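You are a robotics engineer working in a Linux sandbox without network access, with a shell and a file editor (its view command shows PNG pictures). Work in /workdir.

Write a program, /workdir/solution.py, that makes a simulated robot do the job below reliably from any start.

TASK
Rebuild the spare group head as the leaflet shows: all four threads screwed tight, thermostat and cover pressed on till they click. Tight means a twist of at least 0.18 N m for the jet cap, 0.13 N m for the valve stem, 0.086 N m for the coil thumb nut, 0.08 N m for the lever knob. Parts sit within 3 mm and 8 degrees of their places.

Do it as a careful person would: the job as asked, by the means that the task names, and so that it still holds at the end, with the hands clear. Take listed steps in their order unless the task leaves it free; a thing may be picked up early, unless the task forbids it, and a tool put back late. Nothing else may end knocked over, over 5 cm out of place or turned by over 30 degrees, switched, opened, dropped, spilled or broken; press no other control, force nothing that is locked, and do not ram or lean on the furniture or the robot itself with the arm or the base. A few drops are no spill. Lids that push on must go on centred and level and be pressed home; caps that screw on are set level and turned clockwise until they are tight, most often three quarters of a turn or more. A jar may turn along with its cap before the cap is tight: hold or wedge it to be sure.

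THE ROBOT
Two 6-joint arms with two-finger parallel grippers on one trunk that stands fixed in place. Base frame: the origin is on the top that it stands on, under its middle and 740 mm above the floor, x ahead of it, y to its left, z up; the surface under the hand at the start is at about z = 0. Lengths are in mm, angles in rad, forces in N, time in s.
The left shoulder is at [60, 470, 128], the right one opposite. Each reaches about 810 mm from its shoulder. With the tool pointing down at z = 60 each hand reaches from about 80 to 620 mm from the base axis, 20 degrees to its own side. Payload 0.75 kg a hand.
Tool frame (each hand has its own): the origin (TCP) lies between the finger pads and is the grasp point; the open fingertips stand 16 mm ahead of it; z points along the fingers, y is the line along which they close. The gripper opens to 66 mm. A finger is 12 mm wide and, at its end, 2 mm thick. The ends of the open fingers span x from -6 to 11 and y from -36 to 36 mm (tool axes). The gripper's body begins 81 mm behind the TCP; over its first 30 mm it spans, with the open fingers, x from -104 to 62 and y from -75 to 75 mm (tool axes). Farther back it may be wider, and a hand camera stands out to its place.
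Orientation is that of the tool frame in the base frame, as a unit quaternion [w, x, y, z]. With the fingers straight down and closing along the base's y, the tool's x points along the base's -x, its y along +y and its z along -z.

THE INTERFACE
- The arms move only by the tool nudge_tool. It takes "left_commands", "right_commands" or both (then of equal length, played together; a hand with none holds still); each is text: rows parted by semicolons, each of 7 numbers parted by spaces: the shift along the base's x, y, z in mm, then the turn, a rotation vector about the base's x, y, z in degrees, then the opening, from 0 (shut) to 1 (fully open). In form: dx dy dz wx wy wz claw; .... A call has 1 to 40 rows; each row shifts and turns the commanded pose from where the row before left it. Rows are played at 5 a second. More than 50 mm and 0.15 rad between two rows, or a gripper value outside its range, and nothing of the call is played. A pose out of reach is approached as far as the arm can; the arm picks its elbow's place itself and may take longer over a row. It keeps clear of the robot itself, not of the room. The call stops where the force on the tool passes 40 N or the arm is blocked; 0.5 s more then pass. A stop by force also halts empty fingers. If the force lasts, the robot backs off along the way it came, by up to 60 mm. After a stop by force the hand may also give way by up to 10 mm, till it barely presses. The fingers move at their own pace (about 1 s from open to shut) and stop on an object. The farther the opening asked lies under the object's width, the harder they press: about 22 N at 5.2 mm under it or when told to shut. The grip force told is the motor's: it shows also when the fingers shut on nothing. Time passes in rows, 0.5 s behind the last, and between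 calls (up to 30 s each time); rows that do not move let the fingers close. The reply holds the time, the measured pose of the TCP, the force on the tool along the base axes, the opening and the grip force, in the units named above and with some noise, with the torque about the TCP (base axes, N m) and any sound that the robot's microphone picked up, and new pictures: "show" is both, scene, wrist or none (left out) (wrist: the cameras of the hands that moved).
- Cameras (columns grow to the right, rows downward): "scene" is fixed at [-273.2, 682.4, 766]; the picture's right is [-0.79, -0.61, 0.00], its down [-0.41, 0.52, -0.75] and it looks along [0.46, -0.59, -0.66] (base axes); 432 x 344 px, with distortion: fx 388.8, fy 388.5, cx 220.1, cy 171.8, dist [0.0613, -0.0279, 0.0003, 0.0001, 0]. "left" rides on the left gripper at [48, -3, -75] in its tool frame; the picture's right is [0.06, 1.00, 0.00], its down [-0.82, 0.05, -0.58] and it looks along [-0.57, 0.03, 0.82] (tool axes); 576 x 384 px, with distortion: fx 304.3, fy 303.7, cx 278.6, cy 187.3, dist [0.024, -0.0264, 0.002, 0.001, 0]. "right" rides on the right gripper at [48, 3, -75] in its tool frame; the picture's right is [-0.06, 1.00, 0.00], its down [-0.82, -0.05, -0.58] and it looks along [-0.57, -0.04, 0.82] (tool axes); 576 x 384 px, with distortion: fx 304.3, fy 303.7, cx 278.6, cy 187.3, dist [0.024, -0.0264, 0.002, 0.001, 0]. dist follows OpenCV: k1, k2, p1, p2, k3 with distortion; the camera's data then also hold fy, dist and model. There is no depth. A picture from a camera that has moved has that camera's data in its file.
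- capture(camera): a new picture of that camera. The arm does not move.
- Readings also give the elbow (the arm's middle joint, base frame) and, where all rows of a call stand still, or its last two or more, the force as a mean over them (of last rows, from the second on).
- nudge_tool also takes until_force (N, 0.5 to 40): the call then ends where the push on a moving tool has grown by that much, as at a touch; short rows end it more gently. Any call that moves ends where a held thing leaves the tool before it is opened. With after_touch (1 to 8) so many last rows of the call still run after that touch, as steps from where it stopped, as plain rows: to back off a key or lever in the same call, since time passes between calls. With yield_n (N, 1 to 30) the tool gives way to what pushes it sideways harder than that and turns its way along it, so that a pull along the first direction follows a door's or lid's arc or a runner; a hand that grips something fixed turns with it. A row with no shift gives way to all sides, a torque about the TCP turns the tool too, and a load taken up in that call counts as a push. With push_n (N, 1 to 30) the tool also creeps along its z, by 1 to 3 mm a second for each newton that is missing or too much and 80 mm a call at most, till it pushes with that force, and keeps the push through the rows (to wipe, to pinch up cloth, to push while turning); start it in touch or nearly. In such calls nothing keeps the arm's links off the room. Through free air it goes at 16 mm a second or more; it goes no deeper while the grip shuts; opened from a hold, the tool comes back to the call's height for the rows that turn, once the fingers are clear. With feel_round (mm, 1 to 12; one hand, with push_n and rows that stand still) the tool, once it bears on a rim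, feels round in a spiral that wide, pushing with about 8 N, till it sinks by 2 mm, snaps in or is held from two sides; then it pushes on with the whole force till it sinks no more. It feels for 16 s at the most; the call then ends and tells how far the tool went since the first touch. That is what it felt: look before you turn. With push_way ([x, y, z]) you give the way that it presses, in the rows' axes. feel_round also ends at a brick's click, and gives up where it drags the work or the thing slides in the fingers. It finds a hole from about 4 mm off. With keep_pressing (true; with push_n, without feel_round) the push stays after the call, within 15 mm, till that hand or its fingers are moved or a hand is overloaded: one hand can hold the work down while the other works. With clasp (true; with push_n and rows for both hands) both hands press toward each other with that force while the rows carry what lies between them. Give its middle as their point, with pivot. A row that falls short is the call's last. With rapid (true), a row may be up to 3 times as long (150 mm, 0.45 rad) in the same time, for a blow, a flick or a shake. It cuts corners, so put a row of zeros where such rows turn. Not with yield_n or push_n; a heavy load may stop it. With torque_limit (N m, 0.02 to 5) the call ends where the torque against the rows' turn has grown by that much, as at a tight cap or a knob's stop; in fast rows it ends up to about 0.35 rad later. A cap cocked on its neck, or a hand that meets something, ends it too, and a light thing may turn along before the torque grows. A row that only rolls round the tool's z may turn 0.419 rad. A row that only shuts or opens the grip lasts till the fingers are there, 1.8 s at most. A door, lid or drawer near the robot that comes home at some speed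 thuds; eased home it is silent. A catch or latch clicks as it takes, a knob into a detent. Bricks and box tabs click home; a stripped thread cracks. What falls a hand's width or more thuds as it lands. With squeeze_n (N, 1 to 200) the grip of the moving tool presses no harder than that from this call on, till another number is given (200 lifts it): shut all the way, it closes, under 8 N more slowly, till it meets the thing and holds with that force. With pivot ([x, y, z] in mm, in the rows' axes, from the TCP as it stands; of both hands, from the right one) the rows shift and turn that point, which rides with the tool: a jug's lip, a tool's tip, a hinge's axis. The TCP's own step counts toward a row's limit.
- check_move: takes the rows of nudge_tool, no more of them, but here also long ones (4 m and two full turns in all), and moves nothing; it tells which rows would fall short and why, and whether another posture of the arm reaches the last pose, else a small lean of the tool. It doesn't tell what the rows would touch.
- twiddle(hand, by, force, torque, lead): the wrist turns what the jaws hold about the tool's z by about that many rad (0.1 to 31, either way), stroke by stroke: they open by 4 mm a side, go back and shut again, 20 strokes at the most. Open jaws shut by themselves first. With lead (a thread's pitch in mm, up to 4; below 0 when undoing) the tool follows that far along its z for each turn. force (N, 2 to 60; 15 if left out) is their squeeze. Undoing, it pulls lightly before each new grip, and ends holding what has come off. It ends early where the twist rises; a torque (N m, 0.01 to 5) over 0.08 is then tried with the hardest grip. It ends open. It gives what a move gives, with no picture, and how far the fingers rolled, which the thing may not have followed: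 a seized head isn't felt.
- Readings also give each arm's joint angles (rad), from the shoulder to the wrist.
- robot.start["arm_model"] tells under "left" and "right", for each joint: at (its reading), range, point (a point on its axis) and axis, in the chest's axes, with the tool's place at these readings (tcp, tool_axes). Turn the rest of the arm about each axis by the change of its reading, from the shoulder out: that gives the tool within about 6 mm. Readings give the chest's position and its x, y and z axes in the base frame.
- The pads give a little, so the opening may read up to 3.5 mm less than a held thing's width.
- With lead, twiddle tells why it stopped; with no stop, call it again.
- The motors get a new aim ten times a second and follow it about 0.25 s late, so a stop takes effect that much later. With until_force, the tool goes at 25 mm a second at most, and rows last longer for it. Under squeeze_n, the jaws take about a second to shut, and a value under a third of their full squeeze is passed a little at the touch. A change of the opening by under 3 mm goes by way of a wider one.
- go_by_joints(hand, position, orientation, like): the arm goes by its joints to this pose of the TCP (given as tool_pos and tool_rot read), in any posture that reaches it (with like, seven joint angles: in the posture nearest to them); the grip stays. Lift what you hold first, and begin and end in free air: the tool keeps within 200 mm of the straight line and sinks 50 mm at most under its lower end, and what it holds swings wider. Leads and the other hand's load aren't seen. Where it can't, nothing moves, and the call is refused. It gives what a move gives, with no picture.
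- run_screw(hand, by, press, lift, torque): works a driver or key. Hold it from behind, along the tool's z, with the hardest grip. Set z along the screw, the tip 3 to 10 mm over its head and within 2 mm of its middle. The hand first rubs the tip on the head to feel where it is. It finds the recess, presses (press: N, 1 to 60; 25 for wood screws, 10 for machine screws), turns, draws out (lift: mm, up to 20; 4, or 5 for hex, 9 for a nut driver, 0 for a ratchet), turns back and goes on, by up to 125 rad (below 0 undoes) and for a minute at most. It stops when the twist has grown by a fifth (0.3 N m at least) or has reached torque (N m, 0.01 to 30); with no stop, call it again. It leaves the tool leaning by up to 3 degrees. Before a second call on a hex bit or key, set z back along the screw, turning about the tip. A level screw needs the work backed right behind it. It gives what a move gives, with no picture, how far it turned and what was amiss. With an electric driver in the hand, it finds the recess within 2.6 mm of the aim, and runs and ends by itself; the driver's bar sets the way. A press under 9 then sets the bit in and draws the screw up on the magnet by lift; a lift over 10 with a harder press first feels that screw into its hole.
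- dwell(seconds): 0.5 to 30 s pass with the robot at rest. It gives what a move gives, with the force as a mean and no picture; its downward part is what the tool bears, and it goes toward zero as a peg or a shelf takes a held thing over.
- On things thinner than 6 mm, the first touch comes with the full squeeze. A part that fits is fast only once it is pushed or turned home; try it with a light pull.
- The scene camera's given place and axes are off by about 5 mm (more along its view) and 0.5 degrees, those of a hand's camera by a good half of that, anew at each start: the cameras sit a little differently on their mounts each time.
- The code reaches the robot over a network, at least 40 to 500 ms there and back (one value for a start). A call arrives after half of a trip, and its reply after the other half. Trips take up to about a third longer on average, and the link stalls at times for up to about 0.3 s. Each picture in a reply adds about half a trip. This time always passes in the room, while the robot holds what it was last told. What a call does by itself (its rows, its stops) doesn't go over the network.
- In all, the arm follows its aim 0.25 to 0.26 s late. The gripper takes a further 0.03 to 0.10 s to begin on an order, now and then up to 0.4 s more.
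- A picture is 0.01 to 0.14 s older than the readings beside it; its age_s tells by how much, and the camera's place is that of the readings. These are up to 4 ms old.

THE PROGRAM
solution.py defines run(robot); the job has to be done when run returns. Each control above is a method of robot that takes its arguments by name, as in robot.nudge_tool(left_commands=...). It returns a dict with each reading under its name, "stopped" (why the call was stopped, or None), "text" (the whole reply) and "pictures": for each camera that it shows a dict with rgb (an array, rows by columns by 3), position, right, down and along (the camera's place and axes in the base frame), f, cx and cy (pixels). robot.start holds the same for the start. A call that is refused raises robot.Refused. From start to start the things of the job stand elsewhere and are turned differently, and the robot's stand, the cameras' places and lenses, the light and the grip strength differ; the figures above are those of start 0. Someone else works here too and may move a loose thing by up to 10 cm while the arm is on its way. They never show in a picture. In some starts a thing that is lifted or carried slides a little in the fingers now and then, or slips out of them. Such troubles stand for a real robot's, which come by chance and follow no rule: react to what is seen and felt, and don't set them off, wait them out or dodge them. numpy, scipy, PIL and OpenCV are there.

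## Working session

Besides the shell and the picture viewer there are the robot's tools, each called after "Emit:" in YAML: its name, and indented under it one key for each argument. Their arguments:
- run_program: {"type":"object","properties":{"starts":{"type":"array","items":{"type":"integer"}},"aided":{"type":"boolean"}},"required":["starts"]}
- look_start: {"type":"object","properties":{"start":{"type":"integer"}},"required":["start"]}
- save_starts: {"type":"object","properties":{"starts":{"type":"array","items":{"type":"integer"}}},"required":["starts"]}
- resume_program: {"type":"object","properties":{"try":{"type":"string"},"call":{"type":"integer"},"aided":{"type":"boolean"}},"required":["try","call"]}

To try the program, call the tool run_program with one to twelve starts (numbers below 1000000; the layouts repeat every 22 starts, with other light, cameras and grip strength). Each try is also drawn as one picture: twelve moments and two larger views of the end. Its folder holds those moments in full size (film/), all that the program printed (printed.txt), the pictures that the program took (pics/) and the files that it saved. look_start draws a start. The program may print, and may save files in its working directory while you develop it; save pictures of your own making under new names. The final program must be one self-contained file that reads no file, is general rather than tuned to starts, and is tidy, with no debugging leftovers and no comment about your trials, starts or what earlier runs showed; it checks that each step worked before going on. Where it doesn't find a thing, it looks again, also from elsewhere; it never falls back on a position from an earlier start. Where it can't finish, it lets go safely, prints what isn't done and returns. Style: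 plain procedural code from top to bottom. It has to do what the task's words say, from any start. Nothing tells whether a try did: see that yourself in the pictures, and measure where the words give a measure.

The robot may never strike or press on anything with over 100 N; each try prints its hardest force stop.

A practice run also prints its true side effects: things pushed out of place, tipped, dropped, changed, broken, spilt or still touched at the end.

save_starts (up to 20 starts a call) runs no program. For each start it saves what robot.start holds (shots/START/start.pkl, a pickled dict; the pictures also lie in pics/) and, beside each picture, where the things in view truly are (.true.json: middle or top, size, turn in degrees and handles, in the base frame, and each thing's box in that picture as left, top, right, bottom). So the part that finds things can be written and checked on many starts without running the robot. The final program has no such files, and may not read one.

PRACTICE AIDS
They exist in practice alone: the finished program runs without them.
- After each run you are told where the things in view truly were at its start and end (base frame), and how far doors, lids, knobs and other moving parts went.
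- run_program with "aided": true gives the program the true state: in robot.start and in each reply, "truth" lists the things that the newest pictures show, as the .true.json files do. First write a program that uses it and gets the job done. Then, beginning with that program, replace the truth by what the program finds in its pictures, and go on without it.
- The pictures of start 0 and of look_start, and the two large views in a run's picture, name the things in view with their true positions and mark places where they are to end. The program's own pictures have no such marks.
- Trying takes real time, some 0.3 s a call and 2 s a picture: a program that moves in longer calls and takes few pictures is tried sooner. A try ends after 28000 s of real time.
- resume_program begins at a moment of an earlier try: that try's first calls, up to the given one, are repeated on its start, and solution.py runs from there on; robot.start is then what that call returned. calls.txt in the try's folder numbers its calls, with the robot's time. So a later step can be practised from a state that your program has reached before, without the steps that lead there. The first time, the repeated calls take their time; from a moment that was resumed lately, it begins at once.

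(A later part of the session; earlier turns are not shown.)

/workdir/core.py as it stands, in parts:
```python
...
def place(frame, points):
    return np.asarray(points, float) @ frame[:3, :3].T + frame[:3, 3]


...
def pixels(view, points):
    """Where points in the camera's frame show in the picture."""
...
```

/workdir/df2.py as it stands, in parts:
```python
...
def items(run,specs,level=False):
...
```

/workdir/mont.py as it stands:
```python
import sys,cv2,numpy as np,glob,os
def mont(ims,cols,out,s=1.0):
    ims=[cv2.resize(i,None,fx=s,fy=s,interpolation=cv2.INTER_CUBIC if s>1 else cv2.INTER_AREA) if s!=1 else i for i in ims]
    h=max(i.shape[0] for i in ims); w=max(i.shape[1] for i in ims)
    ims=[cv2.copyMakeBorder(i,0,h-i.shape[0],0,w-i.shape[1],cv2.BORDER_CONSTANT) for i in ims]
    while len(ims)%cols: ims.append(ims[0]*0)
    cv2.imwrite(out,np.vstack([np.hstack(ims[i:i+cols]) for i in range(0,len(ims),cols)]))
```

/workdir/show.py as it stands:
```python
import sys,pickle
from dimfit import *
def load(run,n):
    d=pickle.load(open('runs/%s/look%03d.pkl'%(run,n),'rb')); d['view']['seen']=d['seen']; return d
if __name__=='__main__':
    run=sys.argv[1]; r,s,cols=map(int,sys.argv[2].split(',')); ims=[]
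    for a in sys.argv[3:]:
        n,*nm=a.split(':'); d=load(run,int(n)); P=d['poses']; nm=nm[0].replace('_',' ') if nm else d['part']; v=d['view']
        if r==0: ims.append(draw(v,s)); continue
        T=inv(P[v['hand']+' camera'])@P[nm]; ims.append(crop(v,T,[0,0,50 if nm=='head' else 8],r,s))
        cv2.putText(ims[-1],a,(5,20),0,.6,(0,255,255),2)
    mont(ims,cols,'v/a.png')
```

View /workdir/runs/008_start0/film.png

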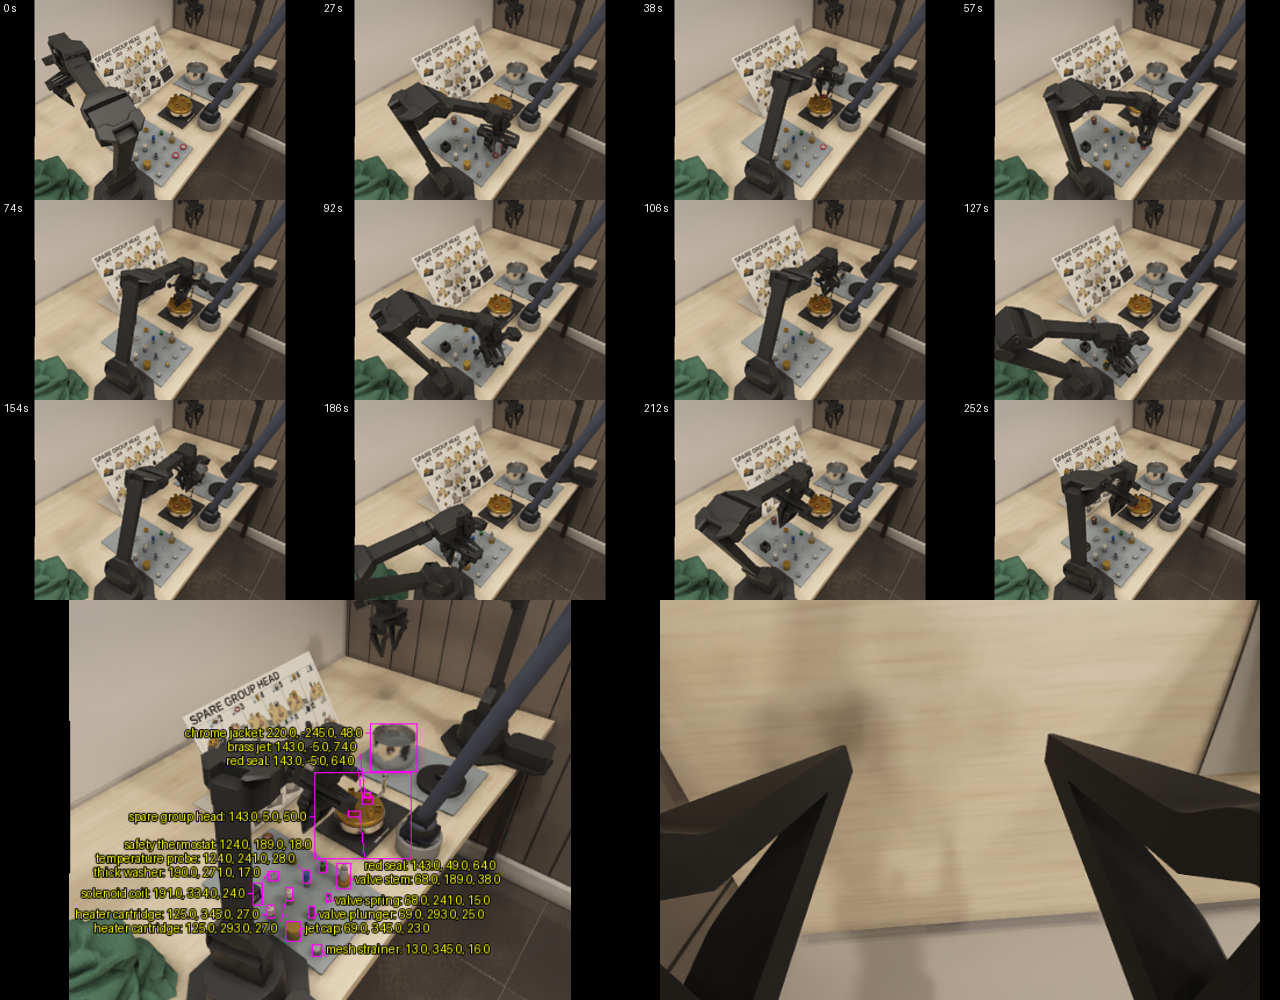

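```bash
cd /workdir; cat t1.py; ls runs/009_start0 runs/008_start0/pics | head -30; cat runs/009_start0/log.txt | cut -c1-200 | head -60; python3 -c "
import json
d=json.load(open('shots/0/pics/000_scene.true.json'))
d=d['things'] if isinstance(d,dict) else d
for x in d: print({k:v for k,v in x.items() if k!='box'})
"; cat runs/008_start0/printed.txt | head -30
```

```text
import pickle,time,sys,types
exec(''.join(open('src/'+f).read() for f in('a_head.py','b_things.py','c_filter.py','d_vision.py')))
np.set_printoptions(suppress=True,linewidth=170,precision=2)
from mont import mont
def draw(view,s=2):
    im=cv2.resize(view['rgb'][:,:,::-1],None,fx=s,fy=s,interpolation=cv2.INTER_CUBIC)
    for u,w in zip(view['seen']['spots'],view['seen']['found']):
        cv2.circle(im,(int((u[0]+.5)*s*16-8),int((u[1]+.5)*s*16-8)),12,(0,255,0) if w>.4 else (255,0,255),-1,cv2.LINE_AA,4)
    return im[::-1,::-1].copy()
if __name__=='__main__':
  for s in range(0,20,2):
    begin(types.SimpleNamespace(start=pickle.load(open('shots/%d/start.pkl'%s,'rb'))))
    for h in HANDS:
        t=time.time(); m=BODIES[h+' camera']['pose']; ok=calibrate_mount(h); at=BODIES[h+' camera']['at']
        print(s,h,ok,difference(BODIES[h+' camera']['pose'],m)*[1,1,1,57,57,57],np.sqrt(np.diag(STATE['cov'])[at])*[1,1,1,57,57,57],round(time.time()-t,2))
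runs/008_start0/pics:
000_left.json
000_left.png
000_right.json
000_right.png
000_scene.json
000_scene.png
001_left.json
001_left.png
002_left.json
002_left.png
004_left.json
004_left.png
005_left.json
005_left.png
007_left.json
007_left.png
016_left.json
016_left.png
019_left.json
019_left.png
028_left.json
028_left.png
032_left.json
032_left.png
033_left.json
033_left.png
041_left.json
041_left.png
044_left.json
strainer 0 -180 left hand would fall short: row 2, 3 (row 2: the arm would meet the robot's body; short by 44.0 mm and 0.0 rad; no clear posture reaches the last pose from here)
strainer 0 -150 left hand would fall short: row 2, 3 (row 2: the arm would meet the robot's body; short by 44.0 mm and 0.0 rad; no clear posture reaches the last pose from here)
strainer 0 -120 left hand would fall short: row 3 (row 3: the arm would meet the robot's body; short by 14.0 mm and 0.0 rad; no clear posture reaches the last pose from here; it does with the tool tur
strainer 0 -90 left hand would fall short: row 3 (row 3: the arm would meet the robot's body; short by 31.0 mm and 0.0 rad; no clear posture reaches the last pose from here; it does with the tool turn
strainer 0 -60 left hand would fall short: row 2, 3 (row 2: the arm would meet the robot's body; short by 45.0 mm and 0.0 rad; no clear posture reaches the last pose from here)
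strainer 0 -30 left hand would fall short: row 2, 3 (row 2: the arm would meet the robot's body; short by 45.0 mm and 0.0 rad; no clear posture reaches the last pose from here)
strainer 0 0 left hand would fall short: row 2, 3 (row 2: the arm would meet the robot's body; short by 45.0 mm and 0.0 rad; no clear posture reaches the last pose from here)
strainer 8 -180 left hand would fall short: row 2, 3 (row 2: the arm would meet the robot's body; short by 39.0 mm and 0.0 rad; no clear posture reaches the last pose from here)
strainer 8 -150 left hand would fall short: row 2, 3 (row 2: the arm would meet the robot's body; short by 39.0 mm and 0.0 rad; no clear posture reaches the last pose from here)
strainer 8 -120 every row is in reach
strainer 8 -90 left hand would fall short: row 3 (row 3: the arm would meet the robot's body; short by 9.0 mm and 0.0 rad; no clear posture reaches the last pose from here; it does with the tool turne
strainer 8 -60 left hand would fall short: row 2, 3 (row 2: the arm would meet the robot's body; short by 42.0 mm and 0.0 rad; no clear posture reaches the last pose from here)
strainer 8 -30 left hand would fall short: row 2, 3 (row 2: the arm would meet the robot's body; short by 41.0 mm and 0.0 rad; no clear posture reaches the last pose from here)
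strainer 8 0 left hand would fall short: row 2, 3 (row 2: the arm would meet the robot's body; short by 42.0 mm and 0.0 rad; no clear posture reaches the last pose from here)
strainer 16 -180 left hand would fall short: row 2, 3 (row 2: the arm would meet the robot's body; short by 36.0 mm and 0.0 rad; no clear posture reaches the last pose from here)
strainer 16 -150 left hand would fall short: row 2, 3 (row 2: the arm would meet the robot's body; short by 37.0 mm and 0.0 rad; no clear posture reaches the last pose from here)
strainer 16 -120 every row is in reach
strainer 16 -90 every row is in reach
strainer 16 -60 left hand would fall short: row 2, 3 (row 2: the arm would meet the robot's body; short by 38.0 mm and 0.0 rad; no clear posture reaches the last pose from here)
strainer 16 -30 left hand would fall short: row 2, 3 (row 2: the arm would meet the robot's body; short by 37.0 mm and 0.0 rad; no clear posture reaches the last pose from here)
strainer 16 0 left hand would fall short: row 2, 3 (row 2: the arm would meet the robot's body; short by 38.0 mm and 0.0 rad; no clear posture reaches the last pose from here)
cap 0 -180 left hand would fall short: row 2, 3 (row 2: the arm would meet the robot's body; short by 33.0 mm and 0.0 rad; no clear posture reaches the last pose from here)
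cap 0 -150 left hand would fall short: row 2, 3 (row 2: the arm would meet the robot's body; short by 34.0 mm and 0.0 rad; no clear posture reaches the last pose from here)
cap 0 -120 left hand would fall short: row 2, 3 (row 2: the arm would meet the robot's body; short by 32.0 mm and 0.0 rad; no clear posture reaches the last pose from here)
cap 0 -90 left hand would fall short: row 3 (row 3: the arm would meet the robot's body; short by 18.0 mm and 0.0 rad; no clear posture reaches the last pose from here; it does with the tool turned by
cap 0 -60 left hand would fall short: row 2, 3 (row 2: the arm would meet the robot's body; short by 16.0 mm and 0.0 rad; no clear posture reaches the last pose from here)
cap 0 -30 left hand would fall short: row 2, 3 (row 2: the arm would meet the robot's body; short by 35.0 mm and 0.0 rad; no clear posture reaches the last pose from here)
cap 0 0 left hand would fall short: row 2, 3 (row 2: the arm would meet the robot's body; short by 35.0 mm and 0.0 rad; no clear posture reaches the last pose from here)
cap 8 -180 left hand would fall short: row 2, 3 (row 2: the arm would meet the robot's body; short by 29.0 mm and 0.0 rad; no clear posture reaches the last pose from here)
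cap 8 -150 left hand would fall short: row 2, 3 (row 2: the arm would meet the robot's body; short by 30.0 mm and 0.0 rad; no clear posture reaches the last pose from here)
cap 8 -120 left hand would fall short: row 2, 3 (row 2: the arm would meet the robot's body; short by 28.0 mm and 0.0 rad; no clear posture reaches the last pose from here)
cap 8 -90 every row is in reach
cap 8 -60 left hand would fall short: row 2, 3 (row 2: the arm would meet the robot's body; short by 4.0 mm and 0.0 rad; no clear posture reaches the last pose from here; it does with the tool turned 
cap 8 -30 left hand would fall short: row 2, 3 (row 2: the arm would meet the robot's body; short by 30.0 mm and 0.0 rad; no clear posture reaches the last pose from here)
cap 8 0 left hand would fall short: row 2, 3 (row 2: the arm would meet the robot's body; short by 30.0 mm and 0.0 rad; no clear posture reaches the last pose from here)
cap 16 -180 left hand would fall short: row 2, 3 (row 2: the arm would meet the robot's body; short by 25.0 mm and 0.0 rad; no clear posture reaches the last pose from here)
cap 16 -150 left hand would fall short: row 2, 3 (row 2: the arm would meet the robot's body; short by 25.0 mm and 0.0 rad; no clear posture reaches the last pose from here)
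cap 16 -120 left hand would fall short: row 2, 3 (row 2: the arm would meet the robot's body; short by 27.0 mm and 0.0 rad; no clear posture reaches the last pose from here)
cap 16 -90 every row is in reach
cap 16 -60 every row is in reach
cap 16 -30 left hand would fall short: row 2, 3 (row 2: the arm would meet the robot's body; short by 26.0 mm and 0.0 rad; no clear posture reaches the last pose from here)
cap 16 0 left hand would fall short: row 2, 3 (row 2: the arm would meet the robot's body; short by 26.0 mm and 0.0 rad; no clear posture reaches the last pose from here)
heater 0 -180 left hand would fall short: row 2, 3 (row 2: the arm would meet the robot's body; short by 20.0 mm and 0.0 rad; no clear posture reaches the last pose from here)
heater 0 -150 left hand would fall short: row 2, 3 (row 2: the arm would meet the robot's body; short by 21.0 mm and 0.0 rad; no clear posture reaches the last pose from here)
heater 0 -120 left hand would fall short: row 2, 3 (row 2: the arm would meet the robot's body; short by 6.0 mm and 0.0 rad; no clear posture reaches the last pose from here)
heater 0 -90 every row is in reach
heater 0 -60 every row is in reach
heater 0 -30 left hand would fall short: row 2, 3 (row 2: the arm would meet the robot's body; short by 6.0 mm and 0.0 rad; no clear posture reaches the last pose from here)
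heater 0 0 left hand would fall short: row 2, 3 (row 2: the arm would meet the robot's body; short by 22.0 mm and 0.0 rad; no clear posture reaches the last pose from here)
heater 8 -180 left hand would fall short: row 2, 3 (row 2: the arm would meet the robot's body; short by 15.0 mm and 0.0 rad; no clear posture reaches the last pose from here)
heater 8 -150 left hand would fall short: row 2, 3 (row 2: the arm would meet the robot's body; short by 15.0 mm and 0.0 rad; no clear posture reaches the last pose from here)
heater 8 -120 left hand would fall short: row 3 (row 3: the arm would meet the robot's body; short by 25.0 mm and 0.0 rad; no clear posture reaches the last pose from here; it does with the tool turne
heater 8 -90 every row is in reach
heater 8 -60 every row is in reach
heater 8 -30 left hand would fall short: row 3 (row 3: the arm would meet the robot's body; short by 25.0 mm and 0.0 rad; no clear posture reaches the last pose from here; it does with the tool turned
heater 8 0 left hand would fall short: row 2, 3 (row 2: the arm would meet the robot's body; short by 16.0 mm and 0.0 rad; no clear posture reaches the last pose from here)
heater 16 -180 left hand would fall short: row 2, 3 (row 2: the arm would meet the robot's body; short by 10.0 mm and 0.0 rad; no clear posture reaches the last pose from here; it does with the tool t
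heater 16 -150 left hand would fall short: row 2, 3 (row 2: the arm would meet the robot's body; short by 10.0 mm and 0.0 rad; no clear posture reaches the last pose from here)
heater 16 -120 every row is in reach
heater 16 -90 every row is in reach
{'name': 'spare group head', 'centre': [143.0, 5.0, 50.0], 'size': [194.0, 144.0, 99.0], 'yaw': -90.0, 'tilt': 0, 'foot_top_z': [0.0, 99.0]}
{'name': 'red seal', 'centre': [12.0, 239.0, 17.0], 'size': [25.0, 25.0, 4.0], 'yaw': -90.0, 'tilt': 0, 'foot_top_z': [15.0, 19.0]}
{'name': 'red seal', 'centre': [12.0, 187.0, 17.0], 'size': [25.0, 25.0, 4.0], 'yaw': -90.0, 'tilt': 0, 'foot_top_z': [15.0, 19.0]}
{'name': 'brass jet', 'centre': [12.0, 291.0, 19.0], 'size': [12.0, 11.0, 21.0], 'yaw': -90.0, 'tilt': 0, 'foot_top_z': [8.0, 29.0]}
{'name': 'mesh strainer', 'centre': [12.0, 343.0, 16.0], 'size': [16.0, 16.0, 16.0], 'yaw': -90.0, 'tilt': 0, 'foot_top_z': [8.0, 24.0]}
{'name': 'valve plunger', 'centre': [68.0, 291.0, 25.0], 'size': [12.0, 12.0, 33.0], 'yaw': -90.0, 'tilt': 0, 'foot_top_z': [8.0, 41.0]}
{'name': 'valve spring', 'centre': [68.0, 239.0, 15.0], 'size': [10.0, 10.0, 14.0], 'yaw': -90.0, 'tilt': 0, 'foot_top_z': [8.0, 22.0]}
{'name': 'heater cartridge', 'centre': [124.0, 343.0, 27.0], 'size': [14.0, 14.0, 38.0], 'yaw': -90.0, 'tilt': 0, 'foot_top_z': [8.0, 46.0]}
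{'name': 'heater cartridge', 'centre': [124.0, 291.0, 27.0], 'size': [14.0, 14.0, 38.0], 'yaw': -90.0, 'tilt': 0, 'foot_top_z': [8.0, 46.0]}
{'name': 'temperature probe', 'centre': [124.0, 239.0, 28.0], 'size': [13.0, 13.0, 39.0], 'yaw': -90.0, 'tilt': 0, 'foot_top_z': [8.0, 47.0]}
{'name': 'chrome jacket', 'centre': [220.0, -245.0, 48.0], 'size': [116.0, 116.0, 80.0], 'yaw': -90.0, 'tilt': 0, 'foot_top_z': [8.0, 88.0]}
{'name': 'jet cap', 'centre': [68.0, 343.0, 23.0], 'size': [27.0, 27.0, 30.0], 'yaw': -90.0, 'tilt': 0, 'foot_top_z': [8.0, 38.0]}
{'name': 'valve stem', 'centre': [68.0, 187.0, 38.0], 'size': [26.0, 26.0, 60.0], 'yaw': -90.0, 'tilt': 0, 'foot_top_z': [8.0, 68.0]}
{'name': 'safety thermostat', 'centre': [124.0, 187.0, 18.0], 'size': [16.0, 16.0, 20.0], 'yaw': -90.0, 'tilt': 0, 'foot_top_z': [8.0, 28.0]}
{'name': 'coil thumb nut', 'centre': [190.0, 210.0, 14.0], 'size': [20.0, 20.0, 11.0], 'yaw': -90.0, 'tilt': 0, 'foot_top_z': [8.0, 19.0]}
{'name': 'group cover', 'centre': [62.0, -231.0, 25.0], 'size': [125.0, 125.0, 34.0], 'yaw': -90.0, 'tilt': 0, 'foot_top_z': [8.0, 42.0]}
```

```bash
cd /workdir; export OPENBLAS_NUM_THREADS=1; python3 show.py 008_start0 0,2,1 5 6; cp v/a.png v/b.png; python3 show.py 008_start0 0,2,1 3 4; cat mont.py; ls runs/003_start0 runs/004_start0 runs/005_start2 runs/006_start0 runs/007_start3; ls -la v
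```

```text
import sys,cv2,numpy as np,glob,os
def mont(ims,cols,out,s=1.0):
    ims=[cv2.resize(i,None,fx=s,fy=s,interpolation=cv2.INTER_CUBIC if s>1 else cv2.INTER_AREA) if s!=1 else i for i in ims]
    h=max(i.shape[0] for i in ims); w=max(i.shape[1] for i in ims)
    ims=[cv2.copyMakeBorder(i,0,h-i.shape[0],0,w-i.shape[1],cv2.BORDER_CONSTANT) for i in ims]
    while len(ims)%cols: ims.append(ims[0]*0)
    cv2.imwrite(out,np.vstack([np.hstack(ims[i:i+cols]) for i in range(0,len(ims),cols)]))
runs/003_start0:
calls.txt
film.png
printed.txt
solution.py

runs/004_start0:
L.pkl
calls.txt
film.png
printed.txt
solution.py

runs/005_start2:
L.pkl
calls.txt
film.png
printed.txt
solution.py

runs/006_start0:
L.pkl
calls.txt
film.png
log.txt
printed.txt
solution.py

runs/007_start3:
L.pkl
calls.txt
film.png
log.txt
printed.txt
solution.py
total 14596
drwxr-xr-x 2 agent agent    4096 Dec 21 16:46 .
drwxr-xr-x 9 agent agent    4096 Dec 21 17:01 ..
-rw-r--r-- 1 agent agent 1826279 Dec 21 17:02 a.png
-rw-r--r-- 1 agent agent 2027126 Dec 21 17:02 b.png
-rw-r--r-- 1 agent agent 3102622 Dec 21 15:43 c.png
-rw-r--r-- 1 agent agent 2324031 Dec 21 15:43 d.png
-rw-r--r-- 1 agent agent 2116086 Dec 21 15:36 m0.png
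-rw-r--r-- 1 agent agent 2114745 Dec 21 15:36 m1.png
-rw-r--r-- 1 agent agent 1413942 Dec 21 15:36 s0.png
```

View /workdir/v/b.png

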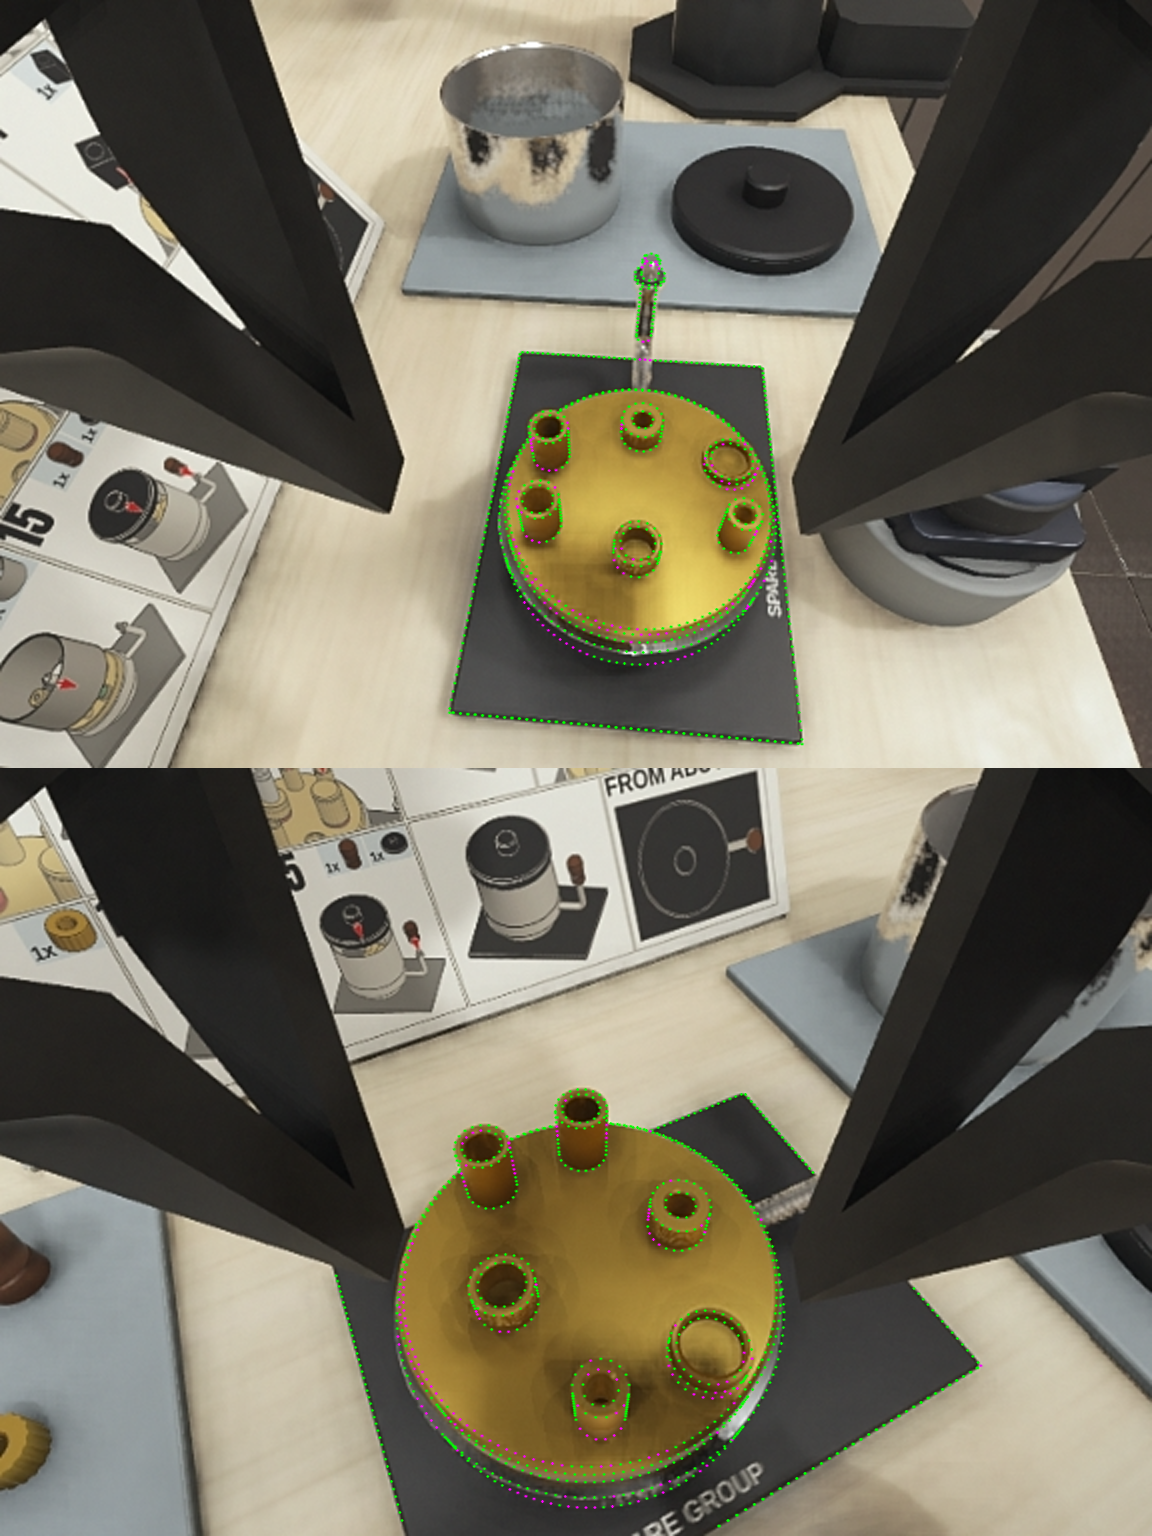

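View /workdir/v/a.png

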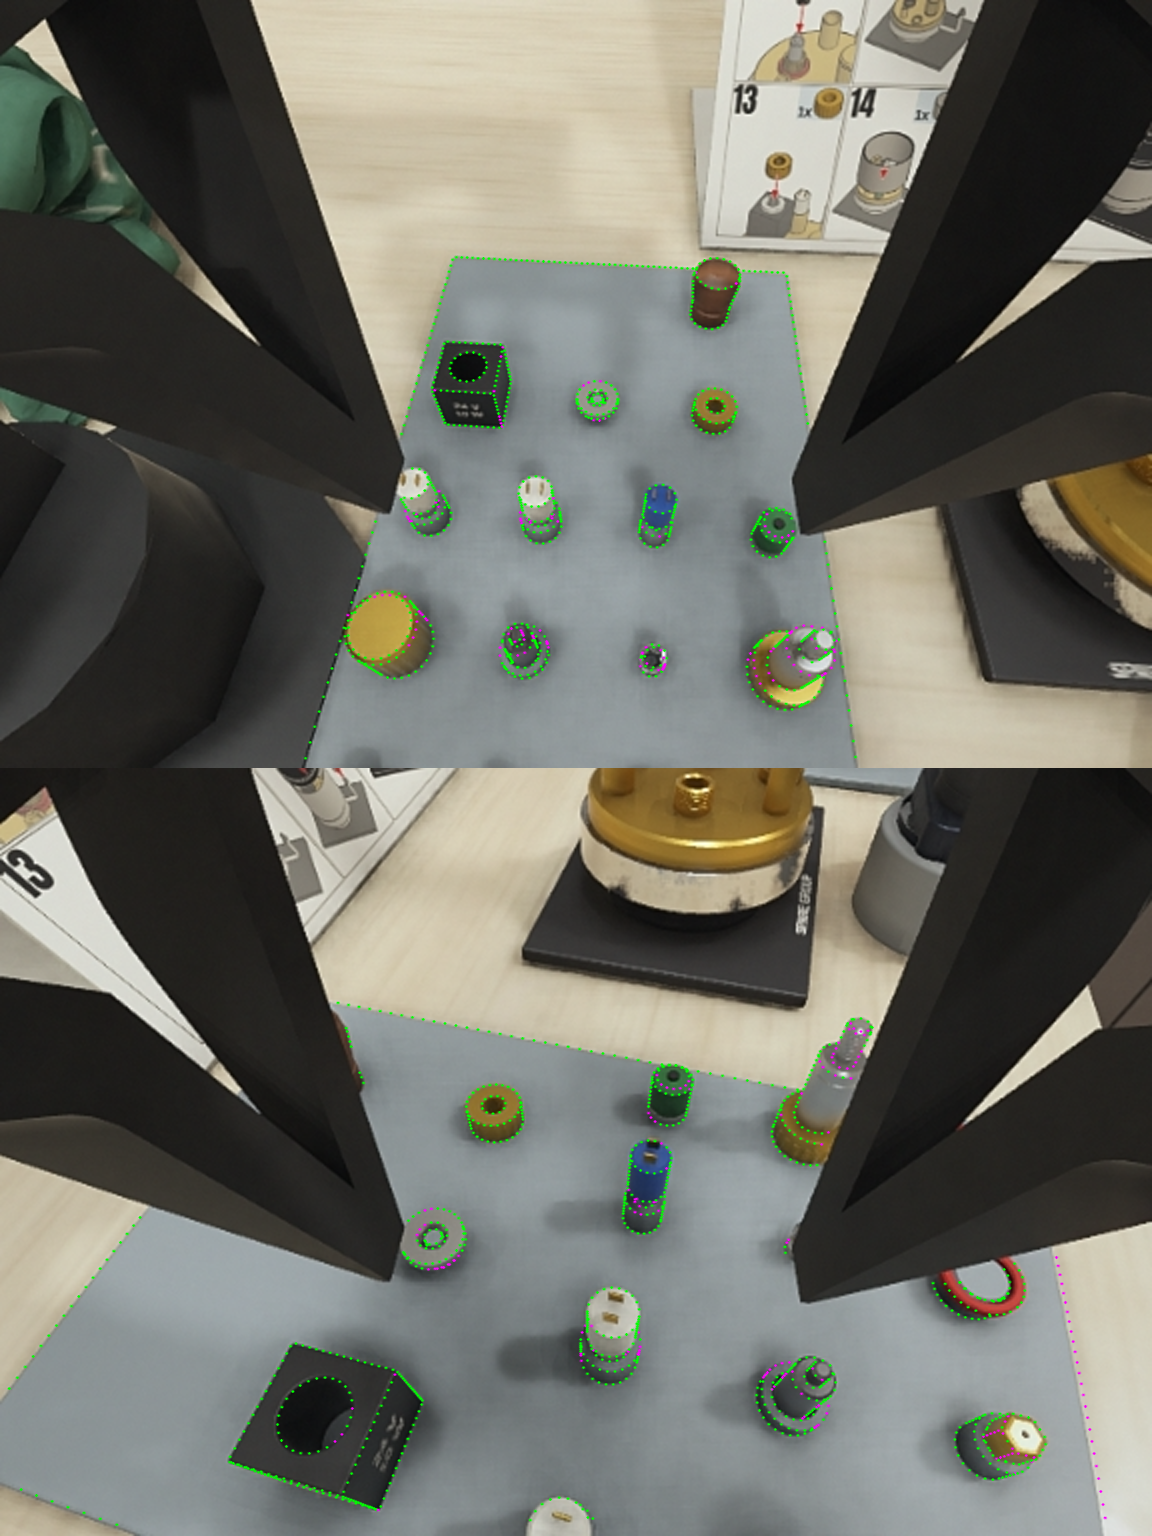

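```bash
cd /workdir; export OPENBLAS_NUM_THREADS=1; cat > /tmp/pole.py <<'E'
from show import *
import json
ims=[]
def circ(v,C,im,s,r,z,col,c=(0,0)):
    a=np.linspace(0,6.283,60); P=place(C,np.c_[c[0]+r*np.cos(a),c[1]+r*np.sin(a),0*a+z]); 
    for u,p in zip(pixels(v,P),P):
        if p[2]>10: cv2.circle(im,(int(u[0]*s),int(u[1]*s)),1,col,-1)
for n in (5,9):
    d=load('008_start0',n); v=d['view']; C=inv(d['poses']['left camera']); s=2
    im=cv2.resize(v['rgb'][:,:,::-1],None,fx=s,fy=s,interpolation=cv2.INTER_CUBIC)
    for r,z,col in ((45,0,(0,0,255)),(45,45,(0,255,0)),(22,100,(0,255,255)),(22,150,(255,0,255))): circ(v,C,im,s,r,z,col)
    ims.append(im[::-1,::-1][:,500:].copy())
st=pickle.load(open('shots/0/start.pkl','rb')); v=st['pictures']['scene']; T=np.eye(4); T[:3,:3]=np.c_[v['right'],v['down'],v['along']]; T[:3,3]=v['position']; s=2
im=cv2.resize(v['rgb'][:,:,::-1],None,fx=s,fy=s,interpolation=cv2.INTER_CUBIC)
for r,z,col in ((45,0,(0,0,255)),(45,45,(0,255,0)),(22,100,(0,255,255)),(22,200,(255,0,255)),(22,300,(255,0,255)),(22,400,(255,0,255))): circ(v,inv(T),im,s,r,z,col)
ims.append(im[:,212:])
mont(ims,3,'v/a.png')
E
PYTHONPATH=. python3 /tmp/pole.py
```

```text
Traceback (most recent call last):
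  File "/tmp/pole.py", line 1, in <module>
    from show import *
  File "/workdir/show.py", line 2, in <module>
    from dimfit import *
  File "/workdir/dimfit.py", line 1, in <module>
    from t1 import *
  File "/workdir/t1.py", line 2, in <module>
    exec(''.join(open('src/'+f).read() for f in('a_head.py','b_things.py','c_filter.py','d_vision.py')))
    ~~~~^^^^^^^^^^^^^^^^^^^^^^^^^^^^^^^^^^^^^^^^^^^^^^^^^^^^^^^^^^^^^^^^^^^^^^^^^^^^^^^^^^^^^^^^^^^^^^^^
  File "<string>", line 10, in <module>
ModuleNotFoundError: No module named 'cv2'
```

View /workdir/v/a.png

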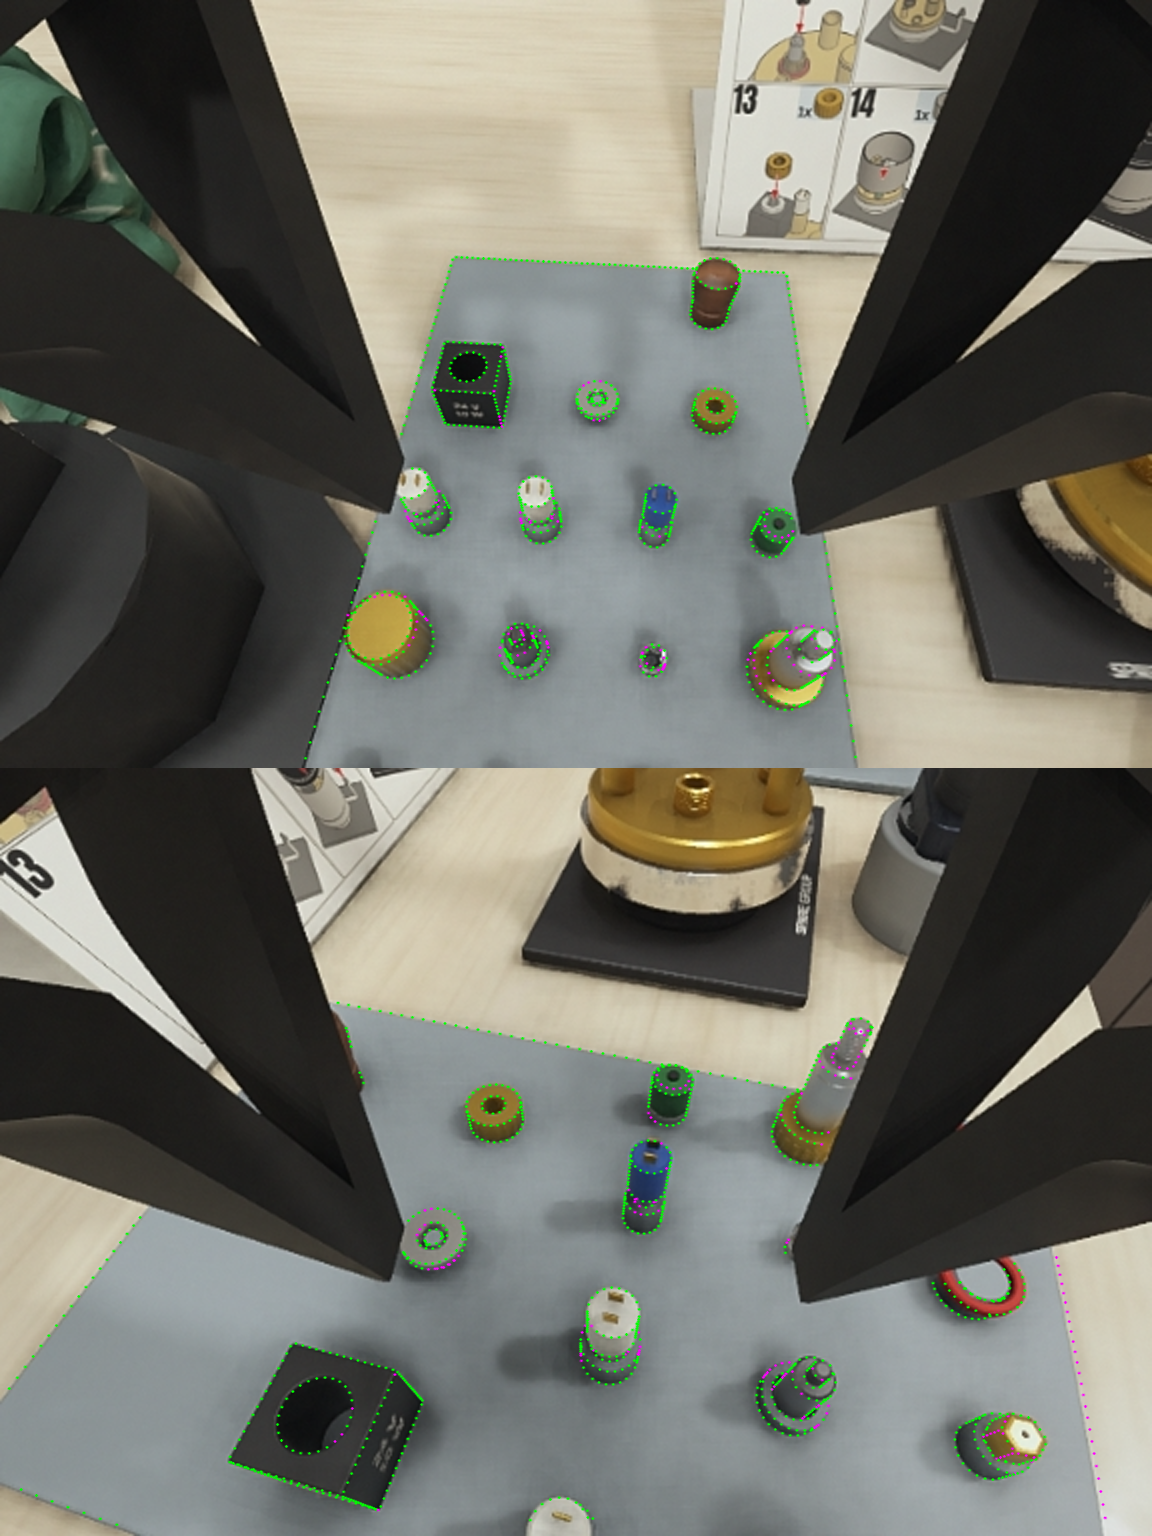

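```bash
cd /workdir; export OPENBLAS_NUM_THREADS=1; cp /tmp/pole.py x1.py; python3 x1.py
```

```text
(no output)
```

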